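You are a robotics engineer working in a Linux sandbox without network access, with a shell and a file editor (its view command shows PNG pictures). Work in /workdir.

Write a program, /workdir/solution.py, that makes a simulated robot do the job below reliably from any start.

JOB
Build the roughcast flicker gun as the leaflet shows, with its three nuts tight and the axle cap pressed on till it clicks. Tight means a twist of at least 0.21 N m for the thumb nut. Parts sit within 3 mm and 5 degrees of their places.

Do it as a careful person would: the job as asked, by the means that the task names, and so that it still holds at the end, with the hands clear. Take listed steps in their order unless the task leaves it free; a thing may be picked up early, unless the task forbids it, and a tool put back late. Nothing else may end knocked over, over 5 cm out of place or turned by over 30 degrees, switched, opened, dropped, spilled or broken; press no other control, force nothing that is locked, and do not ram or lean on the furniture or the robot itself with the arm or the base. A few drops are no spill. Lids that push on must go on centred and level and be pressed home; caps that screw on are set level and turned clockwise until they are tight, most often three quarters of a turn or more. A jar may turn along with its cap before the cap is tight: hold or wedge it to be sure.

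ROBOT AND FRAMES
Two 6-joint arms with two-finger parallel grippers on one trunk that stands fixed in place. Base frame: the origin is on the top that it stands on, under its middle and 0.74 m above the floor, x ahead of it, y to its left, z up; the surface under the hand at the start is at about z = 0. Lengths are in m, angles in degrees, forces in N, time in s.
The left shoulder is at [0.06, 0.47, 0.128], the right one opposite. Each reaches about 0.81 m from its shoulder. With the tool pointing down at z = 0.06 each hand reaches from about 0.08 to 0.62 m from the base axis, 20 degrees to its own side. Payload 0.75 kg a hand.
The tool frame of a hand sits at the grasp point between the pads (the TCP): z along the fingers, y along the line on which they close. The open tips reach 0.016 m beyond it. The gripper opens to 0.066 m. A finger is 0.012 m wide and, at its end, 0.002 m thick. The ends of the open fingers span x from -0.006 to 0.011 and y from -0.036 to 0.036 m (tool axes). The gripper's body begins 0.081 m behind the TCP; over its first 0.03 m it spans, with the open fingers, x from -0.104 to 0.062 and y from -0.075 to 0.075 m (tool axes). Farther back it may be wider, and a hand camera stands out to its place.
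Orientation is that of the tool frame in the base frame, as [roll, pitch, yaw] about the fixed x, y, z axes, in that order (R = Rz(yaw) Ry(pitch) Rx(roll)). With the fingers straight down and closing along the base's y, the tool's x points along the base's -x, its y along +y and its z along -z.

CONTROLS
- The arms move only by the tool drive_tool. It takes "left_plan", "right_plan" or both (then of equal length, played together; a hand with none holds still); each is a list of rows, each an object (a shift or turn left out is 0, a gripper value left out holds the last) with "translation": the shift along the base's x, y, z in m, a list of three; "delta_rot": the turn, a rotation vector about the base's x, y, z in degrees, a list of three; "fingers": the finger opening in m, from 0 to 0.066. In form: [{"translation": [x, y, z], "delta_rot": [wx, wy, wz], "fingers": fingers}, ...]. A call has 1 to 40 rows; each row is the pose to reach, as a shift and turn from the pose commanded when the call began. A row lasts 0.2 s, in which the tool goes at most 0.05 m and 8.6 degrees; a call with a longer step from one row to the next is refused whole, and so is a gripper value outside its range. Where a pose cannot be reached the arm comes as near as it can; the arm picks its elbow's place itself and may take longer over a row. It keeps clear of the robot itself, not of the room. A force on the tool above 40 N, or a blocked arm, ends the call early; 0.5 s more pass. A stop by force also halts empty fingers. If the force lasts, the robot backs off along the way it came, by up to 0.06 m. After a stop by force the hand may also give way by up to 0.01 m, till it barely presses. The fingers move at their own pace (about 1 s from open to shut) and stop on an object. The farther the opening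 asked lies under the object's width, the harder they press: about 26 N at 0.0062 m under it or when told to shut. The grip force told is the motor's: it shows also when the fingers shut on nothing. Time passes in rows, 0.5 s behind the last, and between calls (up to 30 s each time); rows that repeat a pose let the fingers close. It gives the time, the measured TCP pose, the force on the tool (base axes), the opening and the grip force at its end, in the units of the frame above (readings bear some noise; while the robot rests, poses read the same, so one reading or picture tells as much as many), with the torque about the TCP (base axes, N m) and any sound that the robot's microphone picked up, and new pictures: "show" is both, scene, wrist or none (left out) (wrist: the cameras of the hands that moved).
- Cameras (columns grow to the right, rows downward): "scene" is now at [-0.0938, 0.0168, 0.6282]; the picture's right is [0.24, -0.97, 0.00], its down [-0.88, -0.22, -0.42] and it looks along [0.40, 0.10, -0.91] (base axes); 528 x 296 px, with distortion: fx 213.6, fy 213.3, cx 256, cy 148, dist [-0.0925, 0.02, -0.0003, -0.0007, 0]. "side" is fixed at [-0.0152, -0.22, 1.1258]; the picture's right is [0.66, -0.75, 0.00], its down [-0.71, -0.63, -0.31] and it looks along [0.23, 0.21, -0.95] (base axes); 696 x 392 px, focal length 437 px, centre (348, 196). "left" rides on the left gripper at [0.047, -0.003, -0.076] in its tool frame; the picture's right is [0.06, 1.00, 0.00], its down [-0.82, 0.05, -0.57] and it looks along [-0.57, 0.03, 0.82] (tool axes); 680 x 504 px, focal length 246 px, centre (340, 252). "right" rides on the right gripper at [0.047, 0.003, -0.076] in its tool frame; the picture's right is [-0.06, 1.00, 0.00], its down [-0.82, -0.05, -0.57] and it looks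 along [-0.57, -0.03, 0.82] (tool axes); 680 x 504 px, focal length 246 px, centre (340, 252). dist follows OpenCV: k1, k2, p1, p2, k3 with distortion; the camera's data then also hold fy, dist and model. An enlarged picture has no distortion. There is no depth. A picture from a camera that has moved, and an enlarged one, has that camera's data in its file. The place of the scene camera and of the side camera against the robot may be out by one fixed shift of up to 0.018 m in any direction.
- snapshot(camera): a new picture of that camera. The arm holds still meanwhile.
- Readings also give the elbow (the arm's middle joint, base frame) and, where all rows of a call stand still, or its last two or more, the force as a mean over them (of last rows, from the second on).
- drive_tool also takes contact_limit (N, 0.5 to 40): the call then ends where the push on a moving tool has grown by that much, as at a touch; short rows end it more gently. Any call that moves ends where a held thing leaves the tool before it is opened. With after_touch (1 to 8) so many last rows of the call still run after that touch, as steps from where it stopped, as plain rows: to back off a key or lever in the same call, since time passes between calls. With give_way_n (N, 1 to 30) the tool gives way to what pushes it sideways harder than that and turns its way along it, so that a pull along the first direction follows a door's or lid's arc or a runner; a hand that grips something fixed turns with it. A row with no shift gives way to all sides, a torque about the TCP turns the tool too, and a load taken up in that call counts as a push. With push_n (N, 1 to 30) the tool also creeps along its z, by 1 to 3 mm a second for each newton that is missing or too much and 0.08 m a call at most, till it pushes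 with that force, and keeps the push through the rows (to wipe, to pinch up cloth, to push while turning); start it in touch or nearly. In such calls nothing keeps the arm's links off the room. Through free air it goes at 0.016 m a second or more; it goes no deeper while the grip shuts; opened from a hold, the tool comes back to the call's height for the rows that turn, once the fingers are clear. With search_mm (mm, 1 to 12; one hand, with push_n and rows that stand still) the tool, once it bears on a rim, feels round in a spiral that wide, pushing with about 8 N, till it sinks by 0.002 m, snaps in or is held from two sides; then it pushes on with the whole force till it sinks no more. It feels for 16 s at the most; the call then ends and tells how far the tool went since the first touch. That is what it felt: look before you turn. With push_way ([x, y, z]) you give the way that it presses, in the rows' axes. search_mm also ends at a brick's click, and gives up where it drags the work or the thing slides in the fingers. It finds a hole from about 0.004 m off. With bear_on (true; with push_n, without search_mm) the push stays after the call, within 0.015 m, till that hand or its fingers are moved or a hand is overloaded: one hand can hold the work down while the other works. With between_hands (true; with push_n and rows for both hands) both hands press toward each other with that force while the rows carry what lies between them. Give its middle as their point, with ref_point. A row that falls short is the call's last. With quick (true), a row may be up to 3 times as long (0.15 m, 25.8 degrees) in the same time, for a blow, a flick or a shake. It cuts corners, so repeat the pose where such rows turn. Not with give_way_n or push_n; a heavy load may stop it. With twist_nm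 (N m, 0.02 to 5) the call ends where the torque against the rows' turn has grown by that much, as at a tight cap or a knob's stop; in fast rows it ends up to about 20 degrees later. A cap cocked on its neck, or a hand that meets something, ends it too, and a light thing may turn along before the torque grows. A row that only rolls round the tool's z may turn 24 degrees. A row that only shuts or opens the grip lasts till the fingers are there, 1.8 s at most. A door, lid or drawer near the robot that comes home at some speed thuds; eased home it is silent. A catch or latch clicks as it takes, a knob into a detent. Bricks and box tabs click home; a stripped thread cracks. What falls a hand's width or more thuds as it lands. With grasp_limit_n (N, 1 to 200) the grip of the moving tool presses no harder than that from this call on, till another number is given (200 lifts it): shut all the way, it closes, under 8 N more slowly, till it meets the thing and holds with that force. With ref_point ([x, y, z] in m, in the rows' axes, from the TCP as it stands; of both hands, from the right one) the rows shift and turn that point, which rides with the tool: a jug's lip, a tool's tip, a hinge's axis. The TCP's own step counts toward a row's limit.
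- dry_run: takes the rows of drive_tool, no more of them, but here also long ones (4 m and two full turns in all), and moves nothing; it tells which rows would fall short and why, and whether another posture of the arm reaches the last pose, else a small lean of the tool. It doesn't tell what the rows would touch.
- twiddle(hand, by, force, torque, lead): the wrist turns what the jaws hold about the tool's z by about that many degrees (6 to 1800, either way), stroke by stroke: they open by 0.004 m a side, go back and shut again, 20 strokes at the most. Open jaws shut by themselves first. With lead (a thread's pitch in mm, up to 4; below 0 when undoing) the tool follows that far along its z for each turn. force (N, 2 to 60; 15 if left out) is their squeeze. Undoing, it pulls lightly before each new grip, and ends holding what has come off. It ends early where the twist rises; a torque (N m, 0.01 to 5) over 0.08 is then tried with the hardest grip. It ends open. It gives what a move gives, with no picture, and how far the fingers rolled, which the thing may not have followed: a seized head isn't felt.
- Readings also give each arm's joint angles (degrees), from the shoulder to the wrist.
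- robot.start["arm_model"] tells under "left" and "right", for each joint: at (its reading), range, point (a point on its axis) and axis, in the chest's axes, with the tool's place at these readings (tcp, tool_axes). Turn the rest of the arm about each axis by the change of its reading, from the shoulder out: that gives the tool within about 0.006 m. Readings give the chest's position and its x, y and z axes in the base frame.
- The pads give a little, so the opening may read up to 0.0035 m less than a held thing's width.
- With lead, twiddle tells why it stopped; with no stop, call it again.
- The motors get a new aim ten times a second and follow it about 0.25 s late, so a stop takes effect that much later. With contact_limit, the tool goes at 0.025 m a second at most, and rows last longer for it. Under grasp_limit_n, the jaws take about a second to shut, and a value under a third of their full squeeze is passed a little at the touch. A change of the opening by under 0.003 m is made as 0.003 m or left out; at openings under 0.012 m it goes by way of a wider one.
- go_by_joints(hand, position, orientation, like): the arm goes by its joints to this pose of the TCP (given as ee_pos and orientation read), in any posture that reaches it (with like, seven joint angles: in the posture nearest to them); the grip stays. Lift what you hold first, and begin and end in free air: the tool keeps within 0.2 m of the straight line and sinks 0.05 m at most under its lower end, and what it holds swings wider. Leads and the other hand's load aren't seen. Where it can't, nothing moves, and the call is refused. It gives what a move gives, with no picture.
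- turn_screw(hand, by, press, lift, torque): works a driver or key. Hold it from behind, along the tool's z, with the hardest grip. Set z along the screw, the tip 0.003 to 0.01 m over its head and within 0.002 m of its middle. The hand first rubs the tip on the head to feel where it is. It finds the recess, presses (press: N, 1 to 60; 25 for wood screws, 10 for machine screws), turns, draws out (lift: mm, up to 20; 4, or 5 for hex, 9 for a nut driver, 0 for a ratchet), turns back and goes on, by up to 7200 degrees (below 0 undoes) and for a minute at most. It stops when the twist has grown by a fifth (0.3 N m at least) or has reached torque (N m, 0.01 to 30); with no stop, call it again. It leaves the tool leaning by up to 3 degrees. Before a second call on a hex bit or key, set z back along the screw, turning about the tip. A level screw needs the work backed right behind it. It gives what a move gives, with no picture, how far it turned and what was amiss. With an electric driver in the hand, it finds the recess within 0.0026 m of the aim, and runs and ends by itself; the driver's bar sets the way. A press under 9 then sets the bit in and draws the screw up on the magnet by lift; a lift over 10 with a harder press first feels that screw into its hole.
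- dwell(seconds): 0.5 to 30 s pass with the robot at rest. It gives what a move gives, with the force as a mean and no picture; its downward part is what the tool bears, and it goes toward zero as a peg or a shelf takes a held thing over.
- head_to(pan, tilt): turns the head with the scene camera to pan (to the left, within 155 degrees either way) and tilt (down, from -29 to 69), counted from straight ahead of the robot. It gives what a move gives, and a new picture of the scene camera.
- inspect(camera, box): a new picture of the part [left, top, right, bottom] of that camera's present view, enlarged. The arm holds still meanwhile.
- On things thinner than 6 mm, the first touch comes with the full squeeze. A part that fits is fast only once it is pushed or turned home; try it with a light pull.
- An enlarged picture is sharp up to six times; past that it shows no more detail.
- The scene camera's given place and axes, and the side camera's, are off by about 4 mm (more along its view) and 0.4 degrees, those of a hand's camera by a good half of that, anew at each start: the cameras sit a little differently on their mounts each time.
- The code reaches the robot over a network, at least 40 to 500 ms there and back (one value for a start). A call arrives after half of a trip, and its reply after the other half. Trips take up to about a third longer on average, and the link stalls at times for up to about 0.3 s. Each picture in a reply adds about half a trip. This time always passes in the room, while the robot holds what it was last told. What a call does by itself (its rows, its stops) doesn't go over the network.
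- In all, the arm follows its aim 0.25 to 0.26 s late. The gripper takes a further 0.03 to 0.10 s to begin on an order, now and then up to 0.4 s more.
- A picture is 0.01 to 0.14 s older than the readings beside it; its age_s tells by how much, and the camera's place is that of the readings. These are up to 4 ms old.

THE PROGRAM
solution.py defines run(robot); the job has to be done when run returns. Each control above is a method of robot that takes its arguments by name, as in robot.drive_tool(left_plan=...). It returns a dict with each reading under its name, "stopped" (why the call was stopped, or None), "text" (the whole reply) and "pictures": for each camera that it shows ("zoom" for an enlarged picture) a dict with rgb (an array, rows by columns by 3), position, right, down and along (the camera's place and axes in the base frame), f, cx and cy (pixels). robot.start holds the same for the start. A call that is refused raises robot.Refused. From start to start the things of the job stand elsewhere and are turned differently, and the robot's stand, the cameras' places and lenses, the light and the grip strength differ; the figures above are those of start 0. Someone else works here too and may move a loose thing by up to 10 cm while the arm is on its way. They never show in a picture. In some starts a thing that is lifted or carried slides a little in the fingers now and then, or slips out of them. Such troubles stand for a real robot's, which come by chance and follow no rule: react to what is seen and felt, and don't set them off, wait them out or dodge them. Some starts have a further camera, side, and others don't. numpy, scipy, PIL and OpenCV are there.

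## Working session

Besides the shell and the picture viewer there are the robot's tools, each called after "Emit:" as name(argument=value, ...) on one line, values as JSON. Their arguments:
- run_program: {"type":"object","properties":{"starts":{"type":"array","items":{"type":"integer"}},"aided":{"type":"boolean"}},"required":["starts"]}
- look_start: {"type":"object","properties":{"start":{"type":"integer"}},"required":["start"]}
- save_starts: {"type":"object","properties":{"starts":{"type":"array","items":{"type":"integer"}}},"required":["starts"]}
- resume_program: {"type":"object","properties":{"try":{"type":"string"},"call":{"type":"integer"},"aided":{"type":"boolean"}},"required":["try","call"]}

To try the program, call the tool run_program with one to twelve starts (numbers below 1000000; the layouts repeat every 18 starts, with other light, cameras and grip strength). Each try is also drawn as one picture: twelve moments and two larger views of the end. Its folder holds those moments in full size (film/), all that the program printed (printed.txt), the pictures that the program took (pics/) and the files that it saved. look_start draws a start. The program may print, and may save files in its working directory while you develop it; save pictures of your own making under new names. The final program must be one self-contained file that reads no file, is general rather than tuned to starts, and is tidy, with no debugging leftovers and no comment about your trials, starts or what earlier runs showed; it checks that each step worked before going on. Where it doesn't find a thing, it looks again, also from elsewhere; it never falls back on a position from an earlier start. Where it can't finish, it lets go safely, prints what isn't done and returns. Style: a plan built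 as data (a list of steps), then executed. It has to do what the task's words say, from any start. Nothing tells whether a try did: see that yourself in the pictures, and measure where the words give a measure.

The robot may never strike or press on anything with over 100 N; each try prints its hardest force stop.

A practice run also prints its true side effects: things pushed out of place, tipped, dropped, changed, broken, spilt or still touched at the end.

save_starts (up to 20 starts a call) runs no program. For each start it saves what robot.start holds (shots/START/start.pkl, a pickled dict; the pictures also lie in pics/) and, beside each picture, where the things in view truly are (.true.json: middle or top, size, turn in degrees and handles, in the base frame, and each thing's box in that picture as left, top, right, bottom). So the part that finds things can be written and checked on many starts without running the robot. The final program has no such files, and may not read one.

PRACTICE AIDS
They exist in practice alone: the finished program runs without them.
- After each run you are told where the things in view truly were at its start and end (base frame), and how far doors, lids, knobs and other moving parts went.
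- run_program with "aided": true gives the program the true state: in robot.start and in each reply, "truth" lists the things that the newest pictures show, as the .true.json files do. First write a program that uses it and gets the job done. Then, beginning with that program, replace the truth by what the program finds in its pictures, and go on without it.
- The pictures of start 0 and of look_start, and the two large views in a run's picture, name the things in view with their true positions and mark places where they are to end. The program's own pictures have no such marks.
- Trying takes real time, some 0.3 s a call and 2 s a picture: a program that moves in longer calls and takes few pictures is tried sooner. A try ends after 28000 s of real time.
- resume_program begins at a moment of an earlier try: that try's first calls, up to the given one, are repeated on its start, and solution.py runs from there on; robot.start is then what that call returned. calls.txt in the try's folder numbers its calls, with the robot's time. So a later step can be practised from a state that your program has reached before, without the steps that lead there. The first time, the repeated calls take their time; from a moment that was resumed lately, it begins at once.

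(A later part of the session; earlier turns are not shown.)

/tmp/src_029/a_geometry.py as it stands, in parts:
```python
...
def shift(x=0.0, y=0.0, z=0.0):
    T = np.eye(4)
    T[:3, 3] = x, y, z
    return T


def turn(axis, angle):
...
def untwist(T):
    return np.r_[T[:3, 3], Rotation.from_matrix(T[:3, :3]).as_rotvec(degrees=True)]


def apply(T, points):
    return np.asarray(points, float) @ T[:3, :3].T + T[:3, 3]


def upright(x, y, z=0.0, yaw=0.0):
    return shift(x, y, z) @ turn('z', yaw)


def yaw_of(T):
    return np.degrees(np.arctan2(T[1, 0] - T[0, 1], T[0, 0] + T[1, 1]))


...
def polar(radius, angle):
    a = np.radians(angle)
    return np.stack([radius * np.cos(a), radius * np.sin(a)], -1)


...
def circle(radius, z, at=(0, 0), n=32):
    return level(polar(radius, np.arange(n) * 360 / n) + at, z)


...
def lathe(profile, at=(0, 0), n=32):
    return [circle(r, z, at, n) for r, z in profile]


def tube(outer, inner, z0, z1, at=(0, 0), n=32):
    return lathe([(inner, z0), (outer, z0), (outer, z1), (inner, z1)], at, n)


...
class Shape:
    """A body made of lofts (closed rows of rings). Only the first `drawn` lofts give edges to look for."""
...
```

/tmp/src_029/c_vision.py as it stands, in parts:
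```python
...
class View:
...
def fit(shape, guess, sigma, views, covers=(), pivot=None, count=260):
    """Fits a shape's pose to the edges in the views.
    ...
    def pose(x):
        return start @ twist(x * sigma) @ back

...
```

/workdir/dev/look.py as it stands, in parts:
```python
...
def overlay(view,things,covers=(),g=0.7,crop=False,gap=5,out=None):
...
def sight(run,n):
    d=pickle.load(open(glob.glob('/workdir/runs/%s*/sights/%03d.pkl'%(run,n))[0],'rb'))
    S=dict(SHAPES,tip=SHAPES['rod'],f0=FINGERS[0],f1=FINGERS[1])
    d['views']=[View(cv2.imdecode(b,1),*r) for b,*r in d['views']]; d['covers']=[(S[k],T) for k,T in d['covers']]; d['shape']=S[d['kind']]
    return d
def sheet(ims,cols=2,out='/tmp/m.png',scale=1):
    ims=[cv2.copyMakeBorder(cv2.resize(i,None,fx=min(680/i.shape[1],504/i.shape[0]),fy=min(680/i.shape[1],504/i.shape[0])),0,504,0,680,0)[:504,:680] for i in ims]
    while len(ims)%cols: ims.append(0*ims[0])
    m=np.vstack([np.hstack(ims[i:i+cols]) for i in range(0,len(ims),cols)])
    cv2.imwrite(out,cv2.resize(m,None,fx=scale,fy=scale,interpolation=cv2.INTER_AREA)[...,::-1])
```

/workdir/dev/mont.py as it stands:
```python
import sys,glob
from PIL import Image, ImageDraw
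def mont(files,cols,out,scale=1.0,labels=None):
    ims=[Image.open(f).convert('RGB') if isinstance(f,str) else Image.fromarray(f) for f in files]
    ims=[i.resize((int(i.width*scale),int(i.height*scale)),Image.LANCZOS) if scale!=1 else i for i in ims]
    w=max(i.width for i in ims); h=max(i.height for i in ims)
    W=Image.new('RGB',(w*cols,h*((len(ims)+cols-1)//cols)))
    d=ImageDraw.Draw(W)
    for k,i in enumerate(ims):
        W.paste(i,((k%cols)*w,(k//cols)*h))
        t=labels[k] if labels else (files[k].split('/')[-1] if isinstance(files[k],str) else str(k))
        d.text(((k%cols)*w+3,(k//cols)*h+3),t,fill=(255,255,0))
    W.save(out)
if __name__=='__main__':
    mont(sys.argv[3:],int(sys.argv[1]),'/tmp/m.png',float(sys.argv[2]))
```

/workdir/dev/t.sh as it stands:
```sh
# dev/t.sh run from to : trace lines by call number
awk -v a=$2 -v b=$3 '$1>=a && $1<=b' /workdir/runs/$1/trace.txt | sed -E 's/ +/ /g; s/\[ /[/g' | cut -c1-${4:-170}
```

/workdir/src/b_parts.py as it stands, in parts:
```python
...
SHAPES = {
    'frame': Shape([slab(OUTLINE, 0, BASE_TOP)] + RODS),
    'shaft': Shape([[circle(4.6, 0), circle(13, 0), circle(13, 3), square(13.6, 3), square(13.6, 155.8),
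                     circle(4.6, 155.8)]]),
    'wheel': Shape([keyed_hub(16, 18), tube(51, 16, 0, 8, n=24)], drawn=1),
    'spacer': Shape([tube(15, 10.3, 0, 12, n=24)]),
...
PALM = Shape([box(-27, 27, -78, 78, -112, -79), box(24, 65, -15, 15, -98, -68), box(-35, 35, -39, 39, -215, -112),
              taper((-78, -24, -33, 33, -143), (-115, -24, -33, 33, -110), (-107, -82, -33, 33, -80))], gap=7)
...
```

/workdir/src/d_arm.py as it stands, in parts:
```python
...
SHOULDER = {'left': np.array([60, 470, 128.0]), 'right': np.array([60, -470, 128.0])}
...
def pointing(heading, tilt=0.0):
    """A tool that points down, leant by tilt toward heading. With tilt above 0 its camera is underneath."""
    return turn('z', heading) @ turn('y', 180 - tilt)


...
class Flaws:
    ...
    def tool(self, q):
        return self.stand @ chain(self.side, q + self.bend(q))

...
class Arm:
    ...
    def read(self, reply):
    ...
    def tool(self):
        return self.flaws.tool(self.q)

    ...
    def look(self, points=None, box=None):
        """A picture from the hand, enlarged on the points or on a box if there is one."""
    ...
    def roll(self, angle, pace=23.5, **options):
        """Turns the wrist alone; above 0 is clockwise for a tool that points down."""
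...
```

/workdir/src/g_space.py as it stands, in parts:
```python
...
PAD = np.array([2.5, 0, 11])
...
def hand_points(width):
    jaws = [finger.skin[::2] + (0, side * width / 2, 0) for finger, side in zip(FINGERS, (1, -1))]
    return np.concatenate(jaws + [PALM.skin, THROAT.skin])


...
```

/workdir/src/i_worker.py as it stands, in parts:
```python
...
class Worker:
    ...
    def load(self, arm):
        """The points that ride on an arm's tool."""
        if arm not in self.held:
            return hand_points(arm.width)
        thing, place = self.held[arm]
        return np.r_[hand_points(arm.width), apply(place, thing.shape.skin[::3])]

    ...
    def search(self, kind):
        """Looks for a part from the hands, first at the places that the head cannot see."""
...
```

```bash
cd /workdir; echo "             -165  -150  -135   -45   -30   -15     0    15    30    45   135   150   165   180"; cat runs/032_start26/trace.txt
```

```text
             -165  -150  -135   -45   -30   -15     0    15    30    45   135   150   165   180
30 100 -40     J     ?b    ?b    ?b    ?b    ?b    ?b    ?b    ?b    ?b    ?b    ?b    J     J 
30 100 -30     J     ?b    ?b    ?b    ?b    ?b    ?b    ?b    ?b    ?b    ?b    ?b    J     J 
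30 100 -20     ?b    ?b    ?b    ?b    ?b    ?b    ?b    ?b    ?b    ?b    ?b    ?b    ?b    J 
30 100 -10     ?b    ?b    ?b    ?b    ?b    ?b    ?b    ?b    ?b    ?b    ?b    ?b    ?b    J 
30 100  10     ?b    ?b    ?b    ?b    ?b    ?b    ?b    ?b    ?b    ?b    ?b    ?b    ?b    J 
30 100  20     ?b    ?b    ?b    ?b    ?b    ?b    ?b    ?b    ?b    ?b    ?b    ?b    ?b    J 
30 100  30     J     ?b    ?b    ?b    ?b    J     J     J     ?b    ?b    ?b    ?b    J     J 
30 100  45     J     ?b    ?b    ?b    ?b    J     J     J     ?b    ?b    ?b    ?b    J     J 
30 120 -40     J     ?b    ?b    ?b    ?b   43b    .     ?b    ?b    ?b    ?b    ?b    J     J 
30 120 -30     J     ?b    ?b    ?b    ?b    ?b    .     ?b    ?b    ?b    ?b    ?b    J     J 
30 120 -20     ?b    ?b    ?b    ?b    ?b    ?b    .     ?b    ?b    ?b    ?b    ?b    ?b    J 
30 120 -10     ?b    ?b    ?b    ?b    ?b    ?b   36b    ?b    ?b    ?b    ?b    ?b    ?b    J 
30 120  10     ?b    ?b    ?b    ?b    ?b    ?b    ?b    ?b    ?b    ?b    ?b    ?b    ?b    J 
30 120  20    45b    ?b    ?b    ?b    ?b    ?b    ?b    ?b    ?b    ?b    ?b    ?b   19b    J 
30 120  30    43b    ?b    ?b    ?b    ?b    J     J     J     ?b    ?b    ?b    ?b    .     J 
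30 120  45     J     ?b    ?b    ?b    ?b    J     J     J     ?b    ?b    ?b    ?b    J     J 
30 140 -40     J     ?b    ?b   43b    .     .     .     .     .     ?b    ?b    ?b    J     J 
30 140 -30     ?b    ?b    ?b   47b    .     .     .     .     .     ?b    ?b    ?b    ?b    J 
30 140 -20     ?b    ?b    ?b    ?b    .     .     .     .    13b    ?b    ?b    ?b    ?b    J 
30 140 -10     ?b    ?b    ?b    ?b   34b    .     .     .    44b    ?b    ?b    ?b    ?b    J 
30 140  10     .    46b    ?b    ?b    ?b    ?b   41b    ?b    ?b    ?b    ?b   35b    .     J 
30 140  20     .     .     ?b    ?b    ?b    ?b    ?b    ?b    ?b    ?b    ?b    .     .     J 
30 140  30     .     .    36b    ?b    ?b    ?b    J     ?b    ?b    ?b   26b    .     .     J 
30 140  45     J     .    19b    ?b    ?b    J     J     J     ?b    ?b    .     .     J     J 
70 100 -40     J     ?b    ?b    ?b    ?b    ?b    ?b    ?b    ?b    ?b    ?b    J     J     J 
70 100 -30     J     ?b    ?b    ?b    ?b    ?b    ?b    ?b    ?b    ?b    ?b    ?     J     J 
70 100 -20     ?b    ?b    ?b    ?b    ?b    ?b    ?b    ?b    ?b    ?b    ?b    ?     ?     J 
70 100 -10     ?b    ?b    ?b    ?b    ?b    ?b    ?b    ?b    ?b    ?b    ?b    ?     ?     J 
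70 100  10     ?b    ?b    ?b    ?b    ?b    ?b    ?b    ?b    ?b    ?b    ?b    ?     ?     J 
70 100  20     ?b    ?b    ?b    ?b    ?b    ?b    ?b    ?b    ?b    ?b    ?b    ?     ?     J 
70 100  30     J     ?b    ?b    ?b    ?b    J     J     J     ?b    ?b    ?b    ?     J     J 
70 100  45     J     ?b    ?b    ?b    J     J     J     J     ?b    ?b    ?b    ?     J     J 
70 120 -40     J     ?b    ?b    ?b    ?b   46b    .     .     ?b    ?b    ?b    ?     J     J 
70 120 -30     J     ?b    ?b    ?b    ?b    ?b    .     .     ?b    ?b    ?b    ?     J     J 
70 120 -20     ?b    ?b    ?b    ?b    ?b    ?b    .    24b    ?b    ?b    ?b    ?     ?     J 
70 120 -10     ?b    ?b    ?b    ?b    ?b    ?b   32b    ?b    ?b    ?b    ?b    ?     ?     J 
70 120  10     ?b    ?b    ?b    ?b    ?b    ?b    ?b    ?b    ?b    ?b    ?b    ?     ?     J 
70 120  20     9b    ?b    ?b    ?b    ?b    ?b    ?b    ?b    ?b    ?b    ?b    ?     ?     J 
70 120  30     .    44b    ?b    ?b    ?b    J     J     J     ?b    ?b    ?b    ?     ?     J 
70 120  45     J    25b    ?b    ?b    ?b    J     J     J     ?b    ?b    ?b    ?     J     J 
70 140 -40     J     ?b    ?b   24b    .     .     .     .     .     .     ?b    ?     J     J 
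70 140 -30     ?b    ?b    ?b   38b    .     .     .     .     .    21b    ?b    ?     ?     J 
70 140 -20     ?b    ?b    ?b    ?b   25b    .     .     .     .    45b    ?b    ?     ?     J 
70 140 -10     ?b    ?b    ?b    ?b   47b    .     .     .    38b    ?b    ?b    ?     ?     J 
70 140  10     .    42b    ?b    ?b    ?b    ?b   41b    ?b    ?b    ?b    ?b    ?     ?     J 
70 140  20     .     .    46b    ?b    ?b    ?b    ?b    ?b    ?b    ?b    ?b    ?     ?     J 
70 140  30     .     .    17b    ?b    ?b    ?b    J     ?b    ?b    ?b   39b    ?     ?     J 
70 140  45     J     .     .     ?b    ?b    J     J     J     ?b    ?b    7b    ?     J     J 
```

```bash
cd /workdir; cat > /tmp/p2.py <<'E'
exec(open('/workdir/dev/look.py').read())
import re
D=[]
for b,r,t,h,txt in pickle.load(open('runs/030_start22/probe.pkl','rb')):
    if 'joint' in txt and 'body' not in txt: continue
    D.append((shift(*polar(r,b),10)@pointing(b+h,t),'body' not in txt,(b,r,t,h)))
for b,r,t,h,txt,T in pickle.load(open('runs/032_start26/probe.pkl','rb')):
    if 'joint' in txt and 'body' not in txt: continue
    if re.search(r'row [12]',txt.split('(')[0]): continue
    D.append((shift(*-SHOULDER['right'][:2])@T,'body' not in txt,(b,r,t,h)))
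ok=np.array([d[1] for d in D]); print(len(D),ok.sum())
P=hand_points(66)
def rule(name,pts,zmax=190):
    m=np.array([norm((p:=apply(T,pts))[p[:,2]<zmax,:2],axis=1).min(initial=999) for T,_,_ in D])
    best=min(range(60,160,2),key=lambda t:((m>t)&~ok).sum()*3+((m<=t)&ok).sum())
    print(name,'thr',best,'false ok',((m>best)&~ok).sum(),'missed',((m<=best)&ok).sum(),'max bad %.0f min good %.0f'%(m[~ok].max(),m[ok].min()))
    return m,best
rule('all',P)
rule('palm',PALM.skin)
rule('z<-55',P[P[:,2]<-55])
for zm in(150,190,250,400):
  m,b=rule('no cam %d'%zm,P[(P[:,2]<-50)&(P[:,0]<36)],zm)
m,b=rule('no cam',P[(P[:,2]<-50)&(P[:,0]<36)])
for d,x in zip(D,m):
    if (x>b)!=d[1]: print(d[2],d[1],'%.0f'%x)
E
python3 /tmp/p2.py
```

```text
350 164
all thr 108 false ok 2 missed 74 max bad 109 min good 41
palm thr 104 false ok 11 missed 66 max bad 130 min good 41
z<-55 thr 114 false ok 4 missed 86 max bad 123 min good 41
no cam 150 thr 110 false ok 6 missed 59 max bad 126 min good 41
no cam 190 thr 110 false ok 6 missed 63 max bad 126 min good 41
no cam 250 thr 110 false ok 6 missed 63 max bad 126 min good 41
no cam 400 thr 110 false ok 6 missed 63 max bad 126 min good 41
no cam thr 110 false ok 6 missed 63 max bad 126 min good 41
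(-40, 140, 30, 150) True 79
(-40, 160, 0, 0) False 125
(-40, 160, 0, 150) True 55
(-40, 160, 15, -150) True 73
(-40, 160, 15, 150) True 73
(-40, 160, 30, -150) True 98
(-40, 160, 30, 150) True 99
(-40, 180, 0, -150) True 70
(-40, 180, 0, -90) True 102
(-40, 180, 0, 90) True 102
(-40, 180, 0, 150) True 73
(-40, 180, 15, -150) True 93
(-40, 180, 15, 30) True 89
(-40, 180, 15, 150) True 93
(-40, 200, 0, -150) True 89
(-40, 200, 0, 150) True 92
(-40, 200, 15, -60) True 106
(-40, 200, 15, -30) True 109
(-40, 200, 15, 30) True 109
(-40, 200, 15, 60) True 106
(-40, 200, 30, -30) True 71
(-85, 140, 30, 150) True 79
(-85, 160, 0, 0) False 125
(-85, 160, 15, -120) True 96
(-85, 160, 15, 150) True 73
(-85, 160, 30, -120) True 109
(-85, 160, 30, 120) True 109
(-85, 160, 30, 150) True 99
(-85, 180, 0, -120) True 100
(-85, 180, 0, 60) True 100
(-85, 180, 0, 150) True 73
(-85, 180, 15, -30) True 89
(-85, 180, 15, 150) True 93
(-85, 180, 30, -90) True 103
(-85, 200, 0, 150) True 92
(-85, 200, 15, -60) True 106
(-85, 200, 15, -30) True 109
(-85, 200, 15, 30) True 109
(-85, 200, 15, 60) True 106
(-85, 200, 30, -60) True 98
(-85, 200, 30, -30) True 71
(-85, 200, 30, 30) True 71
(30, 120, -40, -15) False 126
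(30, 120, 30, 165) True 63
(30, 140, -40, -45) False 115
(30, 140, -20, -30) True 109
(30, 140, 10, -165) True 41
(30, 140, 10, 165) True 42
(30, 140, 20, -165) True 62
(30, 140, 20, -150) True 61
(30, 140, 20, 150) True 61
(30, 140, 20, 165) True 63
(30, 140, 30, -165) True 83
(30, 140, 30, -150) True 78
(30, 140, 30, 150) True 79
(30, 140, 30, 165) True 83
(30, 140, 45, -150) True 109
(30, 140, 45, 135) True 106
(70, 120, -40, -15) False 126
(70, 120, 30, -165) True 63
(70, 140, -40, -45) False 115
(70, 140, -20, 30) True 110
(70, 140, 10, -165) True 41
(70, 140, 20, -165) True 62
(70, 140, 20, -150) True 61
(70, 140, 30, -165) True 83
(70, 140, 30, -150) True 78
(70, 140, 45, -150) True 109
(70, 140, 45, -135) True 104
```

```bash
cd /workdir; grep -a "TROUBLE" runs/029_*/trace.txt runs/031_*/trace.txt | grep -v "no way to take" | cut -c1-150; cat dev/show.py; grep -a -n "wheel" runs/031_start27/trace.txt | sed -E 's/ +/ /g' | cut -c1-170 | head -30
```

```text
runs/029_start18/trace.txt:507 775s TROUBLE set on the second nut the nut is not where it was
runs/029_start18/trace.txt:596 891s TROUBLE tighten the second nut the fingers did not close on the nut
runs/029_start18/trace.txt:686 1000s TROUBLE tighten the second nut the fingers did not close on the nut
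runs/029_start18/trace.txt:713 1025s TROUBLE tighten the second nut the fingers did not close on the nut
runs/029_start18/trace.txt:854 1230s TROUBLE crank the fingers did not close on the crank
runs/029_start18/trace.txt:871 1249s TROUBLE crank the crank has moved
runs/029_start19/trace.txt:235 441s TROUBLE second wheel it does not go on
runs/029_start19/trace.txt:334 591s TROUBLE third spacer the spacer has moved
runs/029_start19/trace.txt:660 1082s TROUBLE tighten the first nut the fingers did not close on the nut
runs/029_start19/trace.txt:688 1126s TROUBLE tighten the first nut the fingers did not close on the nut
runs/029_start19/trace.txt:714 1156s TROUBLE tighten the first nut the fingers did not close on the nut
runs/029_start19/trace.txt:734 1176s TROUBLE tighten the first nut drive_tool was refused: row 1 steps farther than a row can; nothing moved
runs/029_start19/trace.txt:754 1193s TROUBLE tighten the first nut drive_tool was refused: row 1 steps farther than a row can; nothing moved
runs/029_start19/trace.txt:775 1212s TROUBLE tighten the first nut drive_tool was refused: row 1 steps farther than a row can; nothing moved
runs/029_start20/trace.txt:165 295s TROUBLE first wheel it does not go on
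runs/029_start20/trace.txt:319 537s TROUBLE second wheel it does not go on
runs/029_start20/trace.txt:922 1488s TROUBLE crank the crank has moved
runs/029_start20/trace.txt:944 1509s TROUBLE crank the fingers did not close on the crank
runs/029_start20/trace.txt:966 1530s TROUBLE crank the fingers did not close on the crank
runs/029_start20/trace.txt:988 1551s TROUBLE crank the fingers did not close on the crank
runs/029_start20/trace.txt:1010 1572s TROUBLE crank the fingers did not close on the crank
runs/029_start20/trace.txt:1032 1591s TROUBLE crank the fingers did not close on the crank
runs/029_start21/trace.txt:204 375s TROUBLE first wheel it does not go on
runs/029_start21/trace.txt:306 537s TROUBLE first wheel it does not go on
runs/029_start21/trace.txt:401 685s TROUBLE first wheel it does not go on
runs/029_start21/trace.txt:499 840s TROUBLE first wheel it does not go on
runs/029_start21/trace.txt:595 993s TROUBLE first wheel it does not go on
runs/029_start21/trace.txt:741 1231s TROUBLE second wheel it does not go on
runs/029_start21/trace.txt:837 1382s TROUBLE second wheel it does not go on
runs/029_start21/trace.txt:1509 2418s TROUBLE tighten the third nut the fingers did not close on the nut
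runs/029_start22/trace.txt:195 345s TROUBLE second wheel the fingers did not close on the wheel
runs/029_start22/trace.txt:217 371s TROUBLE second wheel the fingers did not close on the wheel
runs/029_start23/trace.txt:71 137s TROUBLE bring the crank within reach the crank is not where it was
runs/029_start23/trace.txt:533 790s TROUBLE tighten the second nut the fingers did not close on the nut
runs/029_start23/trace.txt:582 858s TROUBLE tighten the second nut the fingers did not close on the nut
runs/031_start24/trace.txt:397 632s TROUBLE set on the first nut the left hand lost what it held
runs/031_start24/trace.txt:826 1145s TROUBLE tighten the first nut the fingers did not close on the nut
runs/031_start24/trace.txt:857 1179s TROUBLE tighten the first nut the fingers did not close on the nut
runs/031_start24/trace.txt:919 1244s TROUBLE tighten the first nut the fingers did not close on the nut
runs/031_start24/trace.txt:1015 1352s TROUBLE tighten the first nut the fingers did not close on the nut
runs/031_start24/trace.txt:1078 1422s TROUBLE tighten the first nut the fingers did not close on the nut
runs/031_start24/trace.txt:1173 1525s TROUBLE tighten the first nut the fingers did not close on the nut
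runs/031_start25/trace.txt:392 675s TROUBLE hood it does not go on
runs/031_start26/trace.txt:76 148s TROUBLE bring the crank within reach the crank is not where it was
runs/031_start27/trace.txt:270 467s TROUBLE third wheel the wheel is not where it was
runs/031_start27/trace.txt:299 498s TROUBLE third wheel the wheel is not seen in the hand
runs/031_start27/trace.txt:431 715s TROUBLE flicker bar the left hand lost what it held
runs/031_start28/trace.txt:135 242s TROUBLE first spacer the spacer is not where it was
runs/031_start29/trace.txt:323 532s TROUBLE hood the hood is not where it was
runs/031_start29/trace.txt:373 600s TROUBLE hood the hood is not seen in the hand
runs/031_start29/trace.txt:641 1009s TROUBLE tighten the second nut the fingers did not close on the nut
# python3 dev/show.py cols scale run:n[:view] ... : overlays of logged sights -> /tmp/m.png
exec(open('/workdir/dev/look.py').read())
ims=[]
for a in sys.argv[3:]:
    run,n,*k=a.split(':'); d=sight(run,int(n))
    for v in ([d['views'][int(k[0])]] if k else d['views']):
        ims.append(overlay(v,[(d['shape'],d['pose'])],d['covers'],gap=9)); cv2.putText(ims[-1],a,(5,25),0,0.8,(255,255,0),2)
sheet(ims,int(sys.argv[1]),scale=float(sys.argv[2]))
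1:71 115s survey#1 gone new (leaflet <537.3 93.2 0.1 y-0.3 t0.0>) (frame <345.1 136.9 0.0 y-84.9 t0.0>) (plate <431.9 400.7 0.0 y-90.5 t0.0>) (hood <431.0 -121.9 -0.1 y-9
29:114 219s == first wheel left 2.77 <151.1 64.6 -0.0 y-2.3 t0.0> <1.2 -2.2 26.5 y0.0 t180.0> -270 66.00
30:118 232s sight#12 wheel <150.9 65.1 0.6 y-4.3 t0.1> d [-0.2 0.5 0.6 0. -0.1 -1.9] m 0.78/0.76 seen 1.05
33:124 239s sight#13 wheel <151.3 64.5 51.4 y-3.9 t0.6> d [ 0.4 -0.4 -0.7 -0.3 -0.2 0.2] m 0.72/0.67 seen 0.97
36:128 246s sight#15 wheel <348.2 67.0 192.5 y4.7 t0.2> d [ 0. 0.1 0.2 0.1 -0. -0.3] m 0.71/0.62 seen 0.97
42:137 260s sight#17 wheel <345.2 137.5 8.0 y5.8 t0.0> d [-0.1 0.1 1. -0. 0. 0.7] m 0.77/0.70 seen 0.54
43:137 260s seated first wheel (1.05 0.69) 1.46
61:160 295s == second wheel left 1.57 <262.2 332.0 0.0 y-1.3 t0.0> <1.8 -1.8 26.5 y0.0 t180.0> -270 36.00
62:164 304s sight#24 wheel <262.1 332.1 0.5 y-2.7 t0.1> d [-0.1 0.2 0.5 -0.1 -0. -1.3] m 0.63/0.54 seen 1.03
65:170 312s sight#25 wheel <264.0 331.3 53.2 y-2.7 t0.2> d [-0.2 0.6 -0.5 0.1 -0. 0.2] m 0.65/0.57 seen 1.07
68:174 320s sight#27 wheel <415.7 140.0 190.2 y5.9 t0.2> d [-0. -0.1 -0.2 -0.2 0.2 -0.1] m 0.65/0.51 seen 1.03
74:183 334s sight#29 wheel <345.2 137.8 37.9 y5.3 t0.1> d [ 0. 0.4 0.9 0. -0.1 0.2] m 0.61/0.43 seen 0.54
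75:183 334s seated second wheel (1.02 0.20) 1.04
133:265 455s == third wheel left 0.40 <263.3 465.2 -0.0 y-2.8 t0.0> <2.2 1.2 26.5 y0.0 t180.0> 0 6.00
134:270 467s sight#45 wheel <263.1 454.3 0.0 y-3.9 t0.0> d [ 0.3 -10.9 0. 0. -0. -1.2] m 0.19/0.16 seen 1.03
135:270 467s TROUBLE third wheel the wheel is not where it was
137:289 473s survey#47 gone new (wheel <206.3 520.7 0.0 y6.8 t0.0>) missing []
138:289 473s == third wheel left 2.77 <206.3 520.7 0.0 y6.8 t0.0> <5.9 -1.6 26.4 y-15.0 t160.0> -270 6.00
139:293 491s sight#48 wheel <205.9 521.0 1.2 y6.4 t0.1> d [-0.4 0.3 1.2 0. 0.1 -0.4] m 0.75/0.72 seen 0.99
142:299 498s sight#49 wheel <202.4 519.6 52.2 y3.1 t19.5> d [-6.2 -0.9 -1.6 -5.5 19.5 -3.1] m 0.46/0.31 seen 0.96
143:299 498s TROUBLE third wheel the wheel is not seen in the hand
144:303 510s sight#50 wheel <154.3 76.6 29.1 y-85.8 t6.2> d [ 0.6 -1.1 -1.9 -6.3 -0.7 -1. ] m 0.50/0.37 seen 0.97
146:309 519s sight#51 wheel <158.6 78.5 0.8 y-86.4 t0.1> d [ 1.3 -1.5 0.8 0.1 -0.1 -1.5] m 0.78/0.75 seen 1.00
149:327 525s == third wheel left 0.47 <158.6 78.5 0.8 y-86.4 t0.1> <0.5 0.3 27.6 y30.0 t170.0> 0 6.00
150:331 540s sight#54 wheel <158.6 78.9 0.5 y-86.5 t0.2> d [-0.4 -0. -0.3 0. -0.1 -0.1] m 0.74/0.71 seen 1.08
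153:337 547s sight#55 wheel <157.5 78.2 50.9 y-86.1 t0.5> d [ 1.1 -1. -0.3 0.1 -0.3 -0.1] m 0.67/0.53 seen 0.99
156:341 553s sight#57 wheel <310.1 75.1 194.0 y-84.8 t0.8> d [ 0. 0. -0.1 -0.3 0.1 0. ] m 0.68/0.56 seen 0.97
162:350 567s sight#59 wheel <344.8 137.8 66.9 y-84.8 t0.0> d [-0.4 0.3 -0.1 -0. 0. 0.1] m 0.62/0.59 seen 0.55
163:350 567s seated third wheel (0.48 0.05) 1.22
182:375 608s == fourth wheel right 6.41 <164.2 -289.5 0.0 y71.5 t0.0> <-1.6 -5.8 27.1 y75.0 t135.0> 90 0.00
```

```bash
cd /workdir; dev/t.sh 031_start27 293 310; dev/t.sh 031_start27 420 470 230; python3 dev/show.py 2 0.8 031_start27:48 031_start27:49 031_start27:50
```

```text
293 491s sight#48 wheel <205.9 521.0 1.2 y6.4 t0.1> d [-0.4 0.3 1.2 0. 0.1 -0.4] m 0.75/0.72 seen 0.99
295 494s at grip [-0.82 0.61 -0.33] [-0.82 0.61 -0.33 0.03 -0.01 -0.22]
296 496s shut 30.80 [-0.57 0.65 0.21 0.09 0.09 -0.13]
299 498s sight#49 wheel <202.4 519.6 52.2 y3.1 t19.5> d [-6.2 -0.9 -1.6 -5.5 19.5 -3.1] m 0.46/0.31 seen 0.96
299 498s TROUBLE third wheel the wheel is not seen in the hand
303 510s sight#50 wheel <154.3 76.6 29.1 y-85.8 t6.2> d [0.6 -1.1 -1.9 -6.3 -0.7 -1. ] m 0.50/0.37 seen 0.97
303 510s in hand 30.80 [0.61 -1.09 -2.02 -6.31 -0.67 -1.02]
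309 519s sight#51 wheel <158.6 78.5 0.8 y-86.4 t0.1> d [1.3 -1.5 0.8 0.1 -0.1 -1.5] m 0.78/0.75 seen 1.00
423 702s sight#77 handle <413.0 229.1 4.6 y-160.0 t0.2> d [-0.3 -0.4 0.6 0.2 0.1 0. ] m 0.70/0.63 seen 0.58
423 702s seated handle (0.83 0.16) 1.33
423 702s STATE s10 423
423 702s == flicker bar left 0.11 <385.9 559.3 14.0 y-0.0 t0.0> <0.5 0.1 116.1 y15.0 t170.0> 15 0.00
427 708s sight#78 bar <385.8 559.3 14.0 y0.0 t0.1> d [-0.2 -0. 0. -0.1 0. 0. ] m 0.75/0.73 seen 0.99
429 712s at grip [-0.17 1.18 -0.75] [-0.17 1.18 -0.75 -0.32 -0.29 -0.18]
430 714s shut 12.20 [0.31 0.88 -0.32 -0.24 -0.19 -0.28]
431 715s TROUBLE flicker bar the left hand lost what it held
435 721s sight#79 frame <345.3 137.2 0.0 y-85.0 t0.0> d [0.1 -0.3 0. -0. 0. 0. ] m 0.83/0.80 seen 0.62
451 721s survey#80 gone new (bar <386.0 558.9 14.0 y-0.0 t0.0>) missing []
451 721s == flicker bar left 0.12 <386.0 558.9 14.0 y-0.0 t0.0> <0.5 0.1 116.1 y15.0 t170.0> 15 0.00
455 736s sight#81 bar <385.6 558.6 14.3 y0.0 t0.1> d [-0.4 -0.2 0.3 -0.1 0. 0. ] m 0.79/0.74 seen 0.90
457 740s at grip [-0.62 1.05 -0.24] [-0.62 1.05 -0.24 -0.06 -0.39 -0.29]
458 741s shut 12.10 [0.25 1.14 0.65 -0.06 -0.19 -0.29]
461 743s sight#82 bar <384.1 559.7 63.2 y-0.0 t0.4> d [0.8 0.8 -0. -0.2 -0.4 0. ] m 0.73/0.67 seen 0.93
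461 743s in hand 12.10 [0.67 0.77 -0.15 -0.16 -0.38 0. ]
462 743s sight#83 frame <345.3 137.1 0.0 y-85.0 t0.0> d [0. 0. 0. -0. 0. -0.] m 0.82/0.80 seen 0.63
465 750s sight#84 bar <342.6 68.0 159.0 y-69.8 t0.2> d [-0.1 -0. 0.3 0. -0. -0. ] m 0.72/0.70 seen 0.93
465 750s in hand 12.10 [-0.09 -0.05 0.15 0.02 -0.03 -0. ]
466 750s sight#85 frame <345.1 137.4 0.1 y-85.0 t0.0> d [-0.3 -0.2 0.1 0. 0. -0.1] m 0.80/0.79 seen 0.52
468 755s above [0.79 -2.48 6.52 -0.09 -0.08 -0.13]
469 756s peck [0.5 -0.24 -6.07 0.03 -0.15 0.02] [5.7 -6.7 3.2]
470 762s down [-0.04 0.16 0.38 0.1 0.07 -0.1 ] [0.2 0.3 4.1] None
```

View /tmp/m.png

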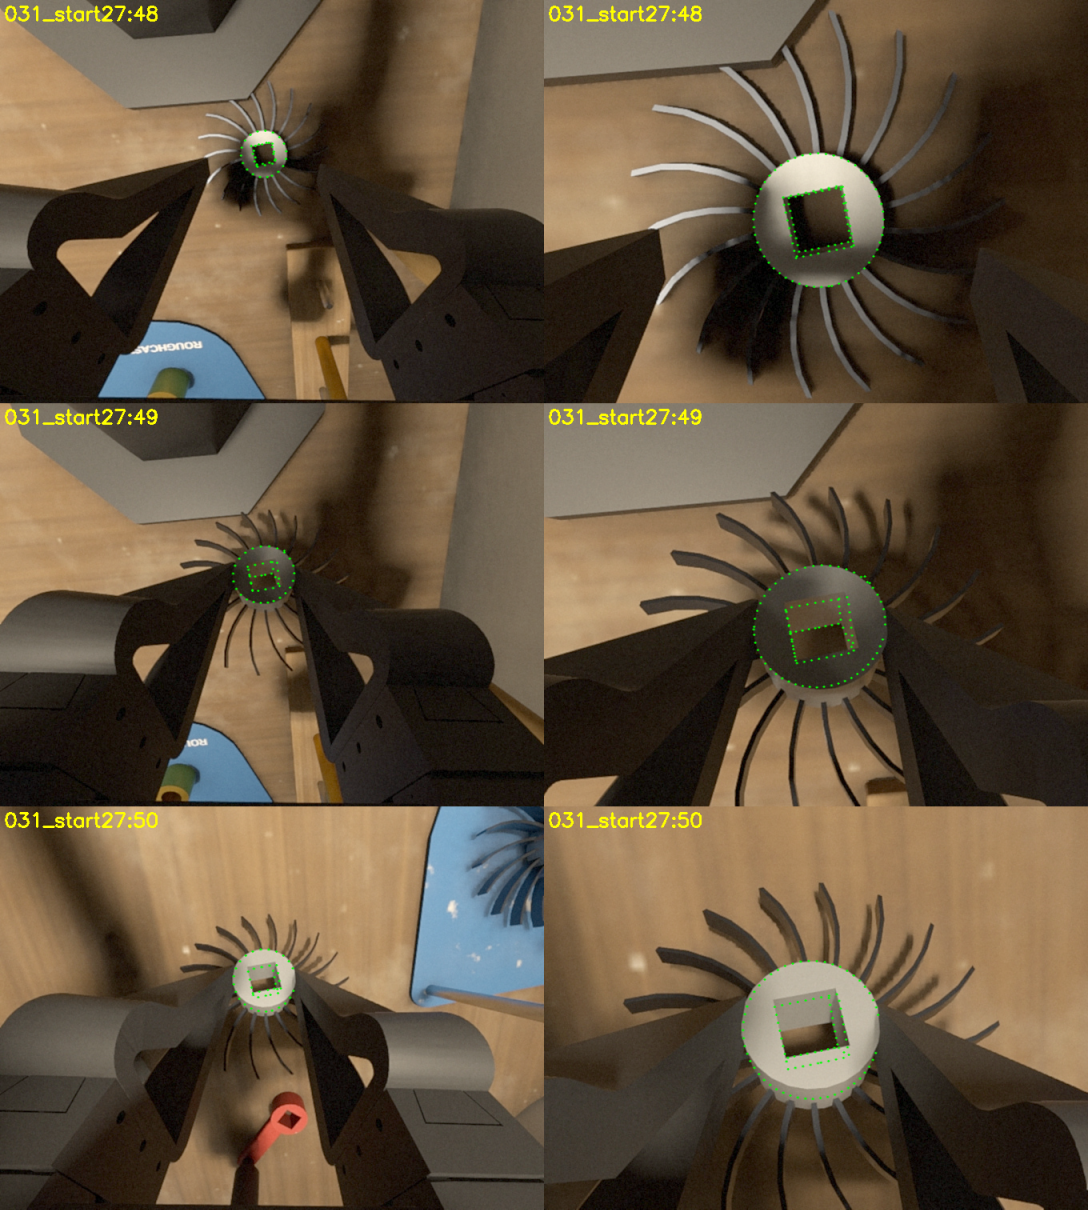

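```bash
cd /workdir; cat > /tmp/p3.py <<'E'
exec(open('/workdir/dev/look.py').read())
ims=[]
for n in (49,50):
    d=sight('031_start27',n); tool=d['covers'][0][1]@shift(y=-15.4); place=inv(tool)@d['guess']; res=[]
    t=time.time()
    for a,dz,dx in itertools.product((-20,-10,0,10,20),(-4,0,4),(-4,0,4)):
        g=tool@shift(*PAD)@shift(dx,0,dz)@turn('y',a)@shift(*-PAD)@place
        f=fit(d['shape'],g,(1.5,1.5,1.5,2,2,2),d['views'],d['covers']); res.append((f.merit,a,dz,dx,f))
    res.sort(key=lambda r:-r[0]); print(time.time()-t)
    for r in res[:6]: print('%.2f'%r[0],r[1:4],untwist(shift(*-PAD)@inv(tool)@r[4].pose@inv(place)@shift(*PAD)).round(1))
    ims.append(overlay(d['views'][1],[(d['shape'],res[0][4].pose)],d['covers'],gap=9))
sheet(ims,2,scale=0.8)
E
python3 /tmp/p3.py
```

```text
5.398311614990234
1.29 (-20, -4, 0) [  1.    0.5   1.4  -0.8 -30.   -0.1]
1.29 (-20, -4, -4) [  1.    0.5   1.3  -0.8 -30.1  -0.3]
1.15 (-20, 0, 0) [  0.5   0.5   2.4   0.2 -27.2  -0.1]
1.13 (-20, 0, -4) [  0.3   0.5   2.7   0.3 -26.8  -0.1]
1.05 (-20, 4, 0) [ -0.    0.5   3.5   0.9 -24.7   0.3]
1.05 (-20, 0, 4) [  0.4   0.5   2.7   0.1 -26.    0.2]
5.328728199005127
1.67 (-20, -4, 0) [  1.1   0.5   1.2  -0.7 -31.2  -0.4]
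1.66 (-20, -4, -4) [  1.1   0.5   1.3  -0.6 -31.1  -0.4]
1.63 (-20, -4, 4) [  1.1   0.5   1.2  -0.6 -31.1  -0.4]
1.46 (-20, 0, -4) [  0.6   0.5   2.3  -0.5 -28.6  -0.4]
1.44 (-20, 0, 0) [  0.6   0.5   2.3  -0.4 -28.5  -0.5]
1.36 (-20, 0, 4) [  0.7   0.5   2.2  -0.3 -28.   -0.5]
```

View /tmp/m.png

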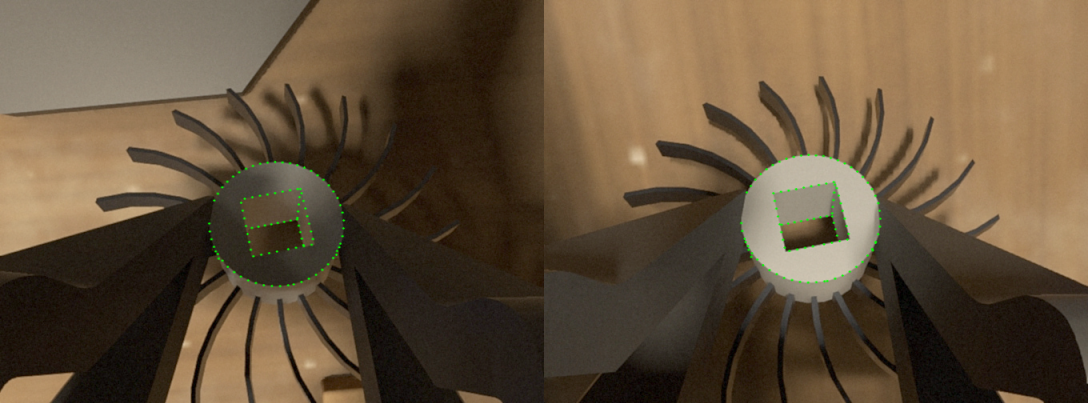

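```bash
cd /workdir; cat > /tmp/p4.py <<'E'
exec(open('/workdir/dev/look.py').read())
import re
N2=Shape([tube(14, 4.45, 4, 14, n=12), tube(8, 4.45, 0, 4, n=16)])
N1=SHAPES['nut']
FLIP=shift(z=14)@turn('x',180)
for f in sorted(glob.glob('runs/029_*/trace.txt')+glob.glob('runs/031_*/trace.txt')):
    L=open(f).read().split('\n'); run=f.split('/')[1]; o=''
    for i,l in enumerate(L):
        if '== set on' in l:
            m=re.search(r'sight#(\d+) nut',L[i+1])
            if not m: continue
            d=sight(run,int(m[1])); g=upright(*d['pose'][:2,3],0,yaw_of(d['pose'])); r=[]
            for sh in (N1,N2):
              for G in (g,g@FLIP):
                x=fit(sh,G,(4,4,0.8,0.4,0.4,8),d['views'],d['covers']); x=fit(sh,x.pose,(1,1,0.8,0.3,0.3,3),d['views'],d['covers'])
                r.append('%.2f(%4.1f)'%(x.merit,x.pose[2,3]-G[2,3]))
            print(run,m[1],*r)
E
python3 /tmp/p4.py
```

```text
029_start18 79 0.94( 0.3) 0.70( 1.5) 0.88( 0.3) 0.50( 0.6)
029_start18 93 1.29( 0.0) 1.31( 3.9) 1.23( 0.0) 0.59( 1.1)
029_start18 95 1.28( 0.1) 1.31( 4.1) 1.22( 0.1) 0.78( 3.2)
029_start18 119 1.36( 0.3) 1.37( 4.3) 1.25( 0.3) 0.62( 1.6)
029_start19 98 1.18( 0.8) 1.21( 4.8) 1.09( 0.8) 0.49( 1.3)
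029_start20 120 1.35( 0.3) 1.39( 4.3) 1.26( 0.3) 0.64( 1.5)
029_start20 134 1.45( 0.7) 1.49( 4.7) 1.43( 0.7) 0.72( 2.2)
029_start20 148 1.50( 0.9) 1.53( 4.8) 1.42( 0.9) 0.73( 1.1)
029_start21 228 1.17(-0.1) 1.18( 3.9) 1.10(-0.1) 0.59( 1.7)
029_start21 242 1.56( 0.2) 1.64( 4.2) 1.52( 0.2) 1.02( 4.0)
029_start21 264 1.45( 0.4) 1.48( 4.4) 1.32( 0.5) 0.74( 1.9)
029_start22 89 1.27( 0.5) 1.31( 4.3) 1.19( 0.4) 0.66( 1.2)
029_start22 105 1.45( 0.1) 1.49( 4.1) 1.43( 0.1) 0.88( 3.7)
029_start22 120 1.35( 0.3) 0.85( 2.6) 1.28( 0.3) 0.75( 3.1)
029_start23 76 1.29( 0.3) 1.29( 4.2) 1.20( 0.3) 0.81( 3.4)
029_start23 90 1.60( 0.4) 1.63( 4.4) 1.59( 0.4) 1.01( 4.1)
029_start23 110 1.08( 0.1) 1.06( 4.0) 1.00( 0.1) 0.60( 0.4)
031_start24 76 1.34( 0.4) 1.38( 4.3) 1.24( 0.4) 0.71( 1.8)
031_start24 79 1.25(-3.7) 1.35( 0.3) 1.15(-3.7) 1.17( 0.3)
031_start25 96 1.40( 1.0) 0.83( 1.8) 1.32( 1.0) 0.65( 1.0)
031_start25 111 1.24( 0.7) 1.31( 4.5) 1.16( 0.7) 0.53( 1.4)
031_start25 125 1.45( 1.0) 1.46( 5.0) 1.38( 1.1) 0.58( 1.5)
031_start27 97 1.14( 1.0) 0.73( 1.7) 1.04( 0.9) 0.53( 0.8)
031_start27 113 1.09( 0.6) 0.80( 1.8) 1.01( 0.6) 0.59( 0.5)
031_start27 129 1.40( 1.1) 1.43( 4.9) 1.29( 1.1) 0.51( 1.3)
031_start28 77 1.23( 0.3) 1.29( 4.3) 1.16( 0.3) 0.63( 1.3)
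031_start28 91 1.47( 0.6) 1.50( 4.6) 1.36( 0.6) 0.70( 1.4)
031_start28 108 1.54( 0.3) 1.55( 4.2) 1.42( 0.3) 0.88( 3.0)
031_start29 88 1.33( 0.1) 1.34( 4.0) 1.26( 0.1) 0.72( 2.1)
031_start29 102 1.15( 0.1) 1.13( 3.8) 1.08( 0.1) 0.53( 1.3)
031_start29 120 1.60( 0.3) 1.61( 4.3) 1.52( 0.3) 0.94( 1.3)
```

```bash
cd /workdir; cat > /tmp/p5.py <<'E'
exec(open('/workdir/dev/look.py').read())
import re
def dode(r,z):
    p=circle(r,z,n=12); return np.stack([p,(p+np.roll(p,-1,0))/2],1).reshape(-1,3)
N1=SHAPES['nut']
N2=Shape([lathe([(4.45,0),(8,0),(8,4),(14,4),(14,14),(4.45,14)],n=12)])
N3=Shape([[circle(4.45,0,n=24),circle(8,0,n=24),circle(8,4,n=24),dode(14,4),dode(14,14),circle(4.45,14,n=24)]])
R=[]
for f in sorted(glob.glob('runs/031_*/trace.txt')):
    L=open(f).read().split('\n'); run=f.split('/')[1]; o=''
    for i,l in enumerate(L):
        m=re.search(r'sight#(\d+) nut',l)
        if not m or 'start24' in run and int(m[1])>77: continue
        d=sight(run,int(m[1])); g=d['pose']; r=[]
        for sh in (N1,N2,N3):
            x=fit(sh,g,(1,1,1,0.4,0.4,3),d['views'],d['covers']); r+=[x.merit,x.pose[2,3]-g[2,3]]
        R.append([g[2,3]]+r)
R=np.array(R)
for a,b in((-5,10),(10,100),(100,135),(135,300)):
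    k=(R[:,0]>a)&(R[:,0]<b); print(a,k.sum(),R[k,1:].mean(0),R[k,1::2].min(0),R[k,2::2].std(0))
d=sight('031_start24',79); g=upright(*d['pose'][:2,3],0,yaw_of(d['pose'])); ims=[]
for G in (g,g@shift(z=14)@turn('x',180)):
  for sh in (N2,N3):
    x=fit(sh,G,(4,4,0.8,0.4,0.4,8),d['views'],d['covers']); x=fit(sh,x.pose,(1,1,0.8,0.3,0.3,3),d['views'],d['covers']); print(x.merit,x.pose[2,3]-G[2,3])
ims=[overlay(d['views'][1],[(N3,x.pose)],d['covers'],gap=9)]
d=sight('031_start28',77); ims.append(overlay(d['views'][1],[(N3,d['pose'])],d['covers'],gap=9))
sheet(ims,2,scale=0.8)
E
python3 /tmp/p5.py
```

```text
-5 13 [ 1.34  0.02  1.36  0.02  1.3  -0.01] [1.09 1.12 1.07] [0.03 0.04 0.04]
10 12 [ 1.27  0.    1.3   0.    1.25 -0.01] [1.09 1.14 1.11] [0.   0.01 0.02]
100 115 [1.45 0.02 1.46 0.02 1.41 0.01] [0.39 0.38 0.39] [0.07 0.08 0.08]
135 13 [ 1.23  0.    1.27  0.    1.22 -0.02] [1.07 1.12 1.07] [0.01 0.01 0.04]
1.207934059232747 -3.702979902053106
1.1987732918702036 -3.697814835576766
1.2023370407357508 0.2806619880400838
1.244118787861281 0.24388499791760232
```

View /tmp/m.png

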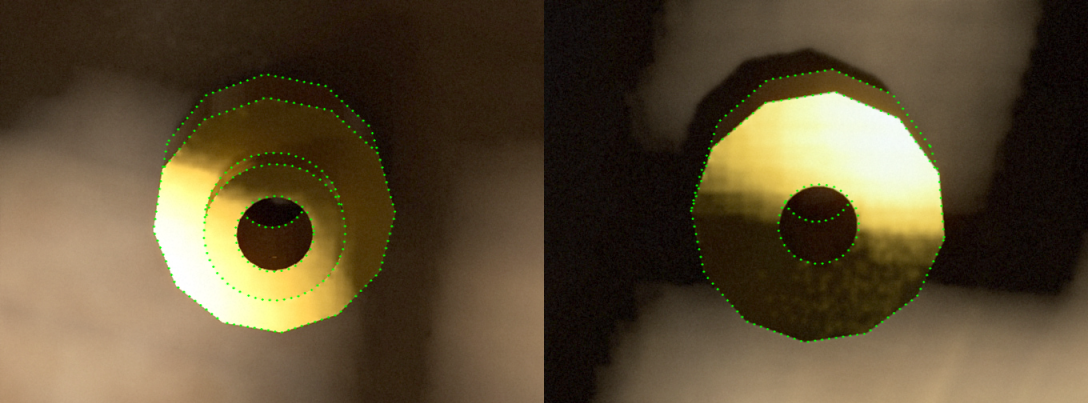

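```bash
cd /workdir; dev/t.sh 031_start29 366 376; dev/t.sh 031_start27 815 840; dev/t.sh 031_start27 981 985;  dev/t.sh 031_start29 625 650; cat > /tmp/p6.py <<'E'
exec(open('/workdir/dev/look.py').read())
import re
for f in sorted(glob.glob('runs/031_*/trace.txt')):
    L=open(f).read().split('\n'); run=f.split('/')[1]; o=''
    for i,l in enumerate(L):
        m=re.search(r'sight#(\d+) hood',l)
        if not m: continue
        d=sight(run,int(m[1])); a,b=d['covers'][0][1],d['covers'][1][1]; tool=(a+b)/2
        x=[fit(d['shape'],d['pose'],(1,1,1,1,1,1),d['views'],d['covers']+c) for c in ([],[(PALM,tool)])]
        o+=' %s:%.2f>%.2f(%.1f)'%(m[1],x[0].merit,x[1].merit,norm((x[0].pose-x[1].pose)[:3,3]))
    print(run,o)
E
python3 /tmp/p6.py
```

```text
366 593s sight#72 hood <200.3 -119.8 0.2 y-85.0 t0.3> d [0. -0.2 0.2 0.2 0.2 0.6] m 0.53/0.46 seen 0.76
368 597s at grip [-0.29 0.82 -0.79] [-0.29 0.82 -0.79 0.19 -0.22 -0.08]
369 598s shut 2.60 [0.1 -0.05 3.53 0.03 0.08 0.1 ]
373 600s sight#73 hood <200.1 -114.8 50.0 y-83.9 t1.2> d [-3.9 1.3 -0.5 -0.8 0.4 1.2] m 0.42/0.37 seen 0.73
373 600s TROUBLE hood the hood is not seen in the hand
817 1266s gun sought <346.3 139.3 117.0 y-84.7 t0.0> 0.81 0.77
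820 1282s sight#132 nut <259.3 45.2 155.6 y5.5 t0.8> d [0. 0. -0.1 0.1 0. 0.2] m 0.71/0.50 seen 0.94
820 1282s in hand 25.20 [0.04 -0.07 -0.12 0.12 0. 0.23]
821 1282s sight#133 rod <279.8 52.2 -0.3 y-84.8 t0.0> d [0.2 0.7 -0.3 0. 0. 0. ] m 0.69/0.59 seen 0.67
823 1286s above [1.13 0.26 6.62 -0.07 -0.52 -0.1 ]
824 1288s peck [1.48 -0.77 0.15 -0.82 -0.39 -0.11] [-0.9 0.1 9.2]
825 1290s peck [2.28 -1.64 0.03 -1.2 -0.46 0.4 ] [-0.2 -1.3 7.8]
827 1293s above [-1.07 0.22 5.74 -0.23 -0.25 -0.14]
828 1294s peck [0.21 0.18 -4.52 0.02 -0.01 -0.24] [-0.2 0. 2.1]
829 1295s down [-0.54 0.07 -0.24 0.1 0.1 -0.25] [-0.8 1.4 4.3] None
833 1299s sight#134 nut <279.6 52.0 128.5 y7.7 t0.3> d [-0.3 -0.1 -0.5 0.1 0.3 2.5] m 0.76/0.71 seen 0.95
833 1299s seated set on the third nut (0.59 0.35) 1.47
833 1299s STATE s18 833
983 1526s gun sought <345.5 139.7 117.1 y-85.1 t0.0> 0.82 0.63
629 980s sight#114 nut <384.2 125.2 122.3 y4.8 t0.1> d [0.8 2.3 -1.1 -0.1 -0.1 14.2] m 0.78/0.72 seen 0.92
630 982s regrip [-0.15 -1.53 0.31] 0.19
632 995s stroke 164.73 -0.02 8.40 [5.9 0.2 2.4] False
637 1002s sight#115 nut <387.1 142.5 134.3 y30.0 t0.4> d [12.3 12.4 11.9 0.3 0.3 -5.3] m 0.25/0.14 seen 0.98
638 1004s regrip [1.12 0.99 -0.1 ] 0.13
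641 1009s TROUBLE tighten the second nut the fingers did not close on the nut
644 1018s sight#116 plate <313.0 153.6 116.9 y-73.3 t0.0> d [-13.9 1.6 -0.1 -0. -0. 13.1] m 0.80/0.78 seen 0.78
031_start24  66:1.04>1.13(0.0) 67:1.08>1.15(0.0) 69:1.27>1.32(0.1) 70:1.23>1.23(0.0)
031_start25  62:1.17>1.17(0.0) 63:1.11>1.19(0.0) 65:1.23>1.31(0.0) 67:1.17>1.23(0.0) 69:1.23>1.26(0.1) 71:1.24>1.31(0.0) 73:1.24>1.23(0.1) 74:1.18>1.18(0.0) 75:1.25>1.25(0.0) 78:1.19>1.25(0.0) 79:1.20>1.26(0.0) 81:1.22>1.31(0.0) 83:1.19>1.23(0.0) 85:1.22>1.26(0.0) 87:1.28>1.24(0.7) 89:1.07>1.20(0.5) 90:1.26>1.27(0.0)
031_start26 
031_start27  87:1.13>1.12(0.0) 88:1.08>1.18(0.0) 90:1.18>1.18(0.0) 91:1.21>1.21(0.0)
031_start28  65:1.25>1.26(0.0) 66:1.23>1.26(0.0) 68:1.14>1.31(0.0) 70:1.05>1.25(0.0) 71:1.25>1.26(0.1)
031_start29  65:0.37>0.37(0.0) 68:1.22>1.21(0.2) 69:1.03>1.13(0.1) 70:0.97>1.08(0.1) 71:1.04>1.12(0.0) 72:0.96>0.97(0.0) 73:0.78>0.97(0.1) 74:0.88>1.09(0.0) 75:0.91>0.94(0.0) 78:1.06>1.12(0.1) 79:1.00>1.14(0.2) 81:1.20>1.20(0.0) 82:1.25>1.25(0.0)
```

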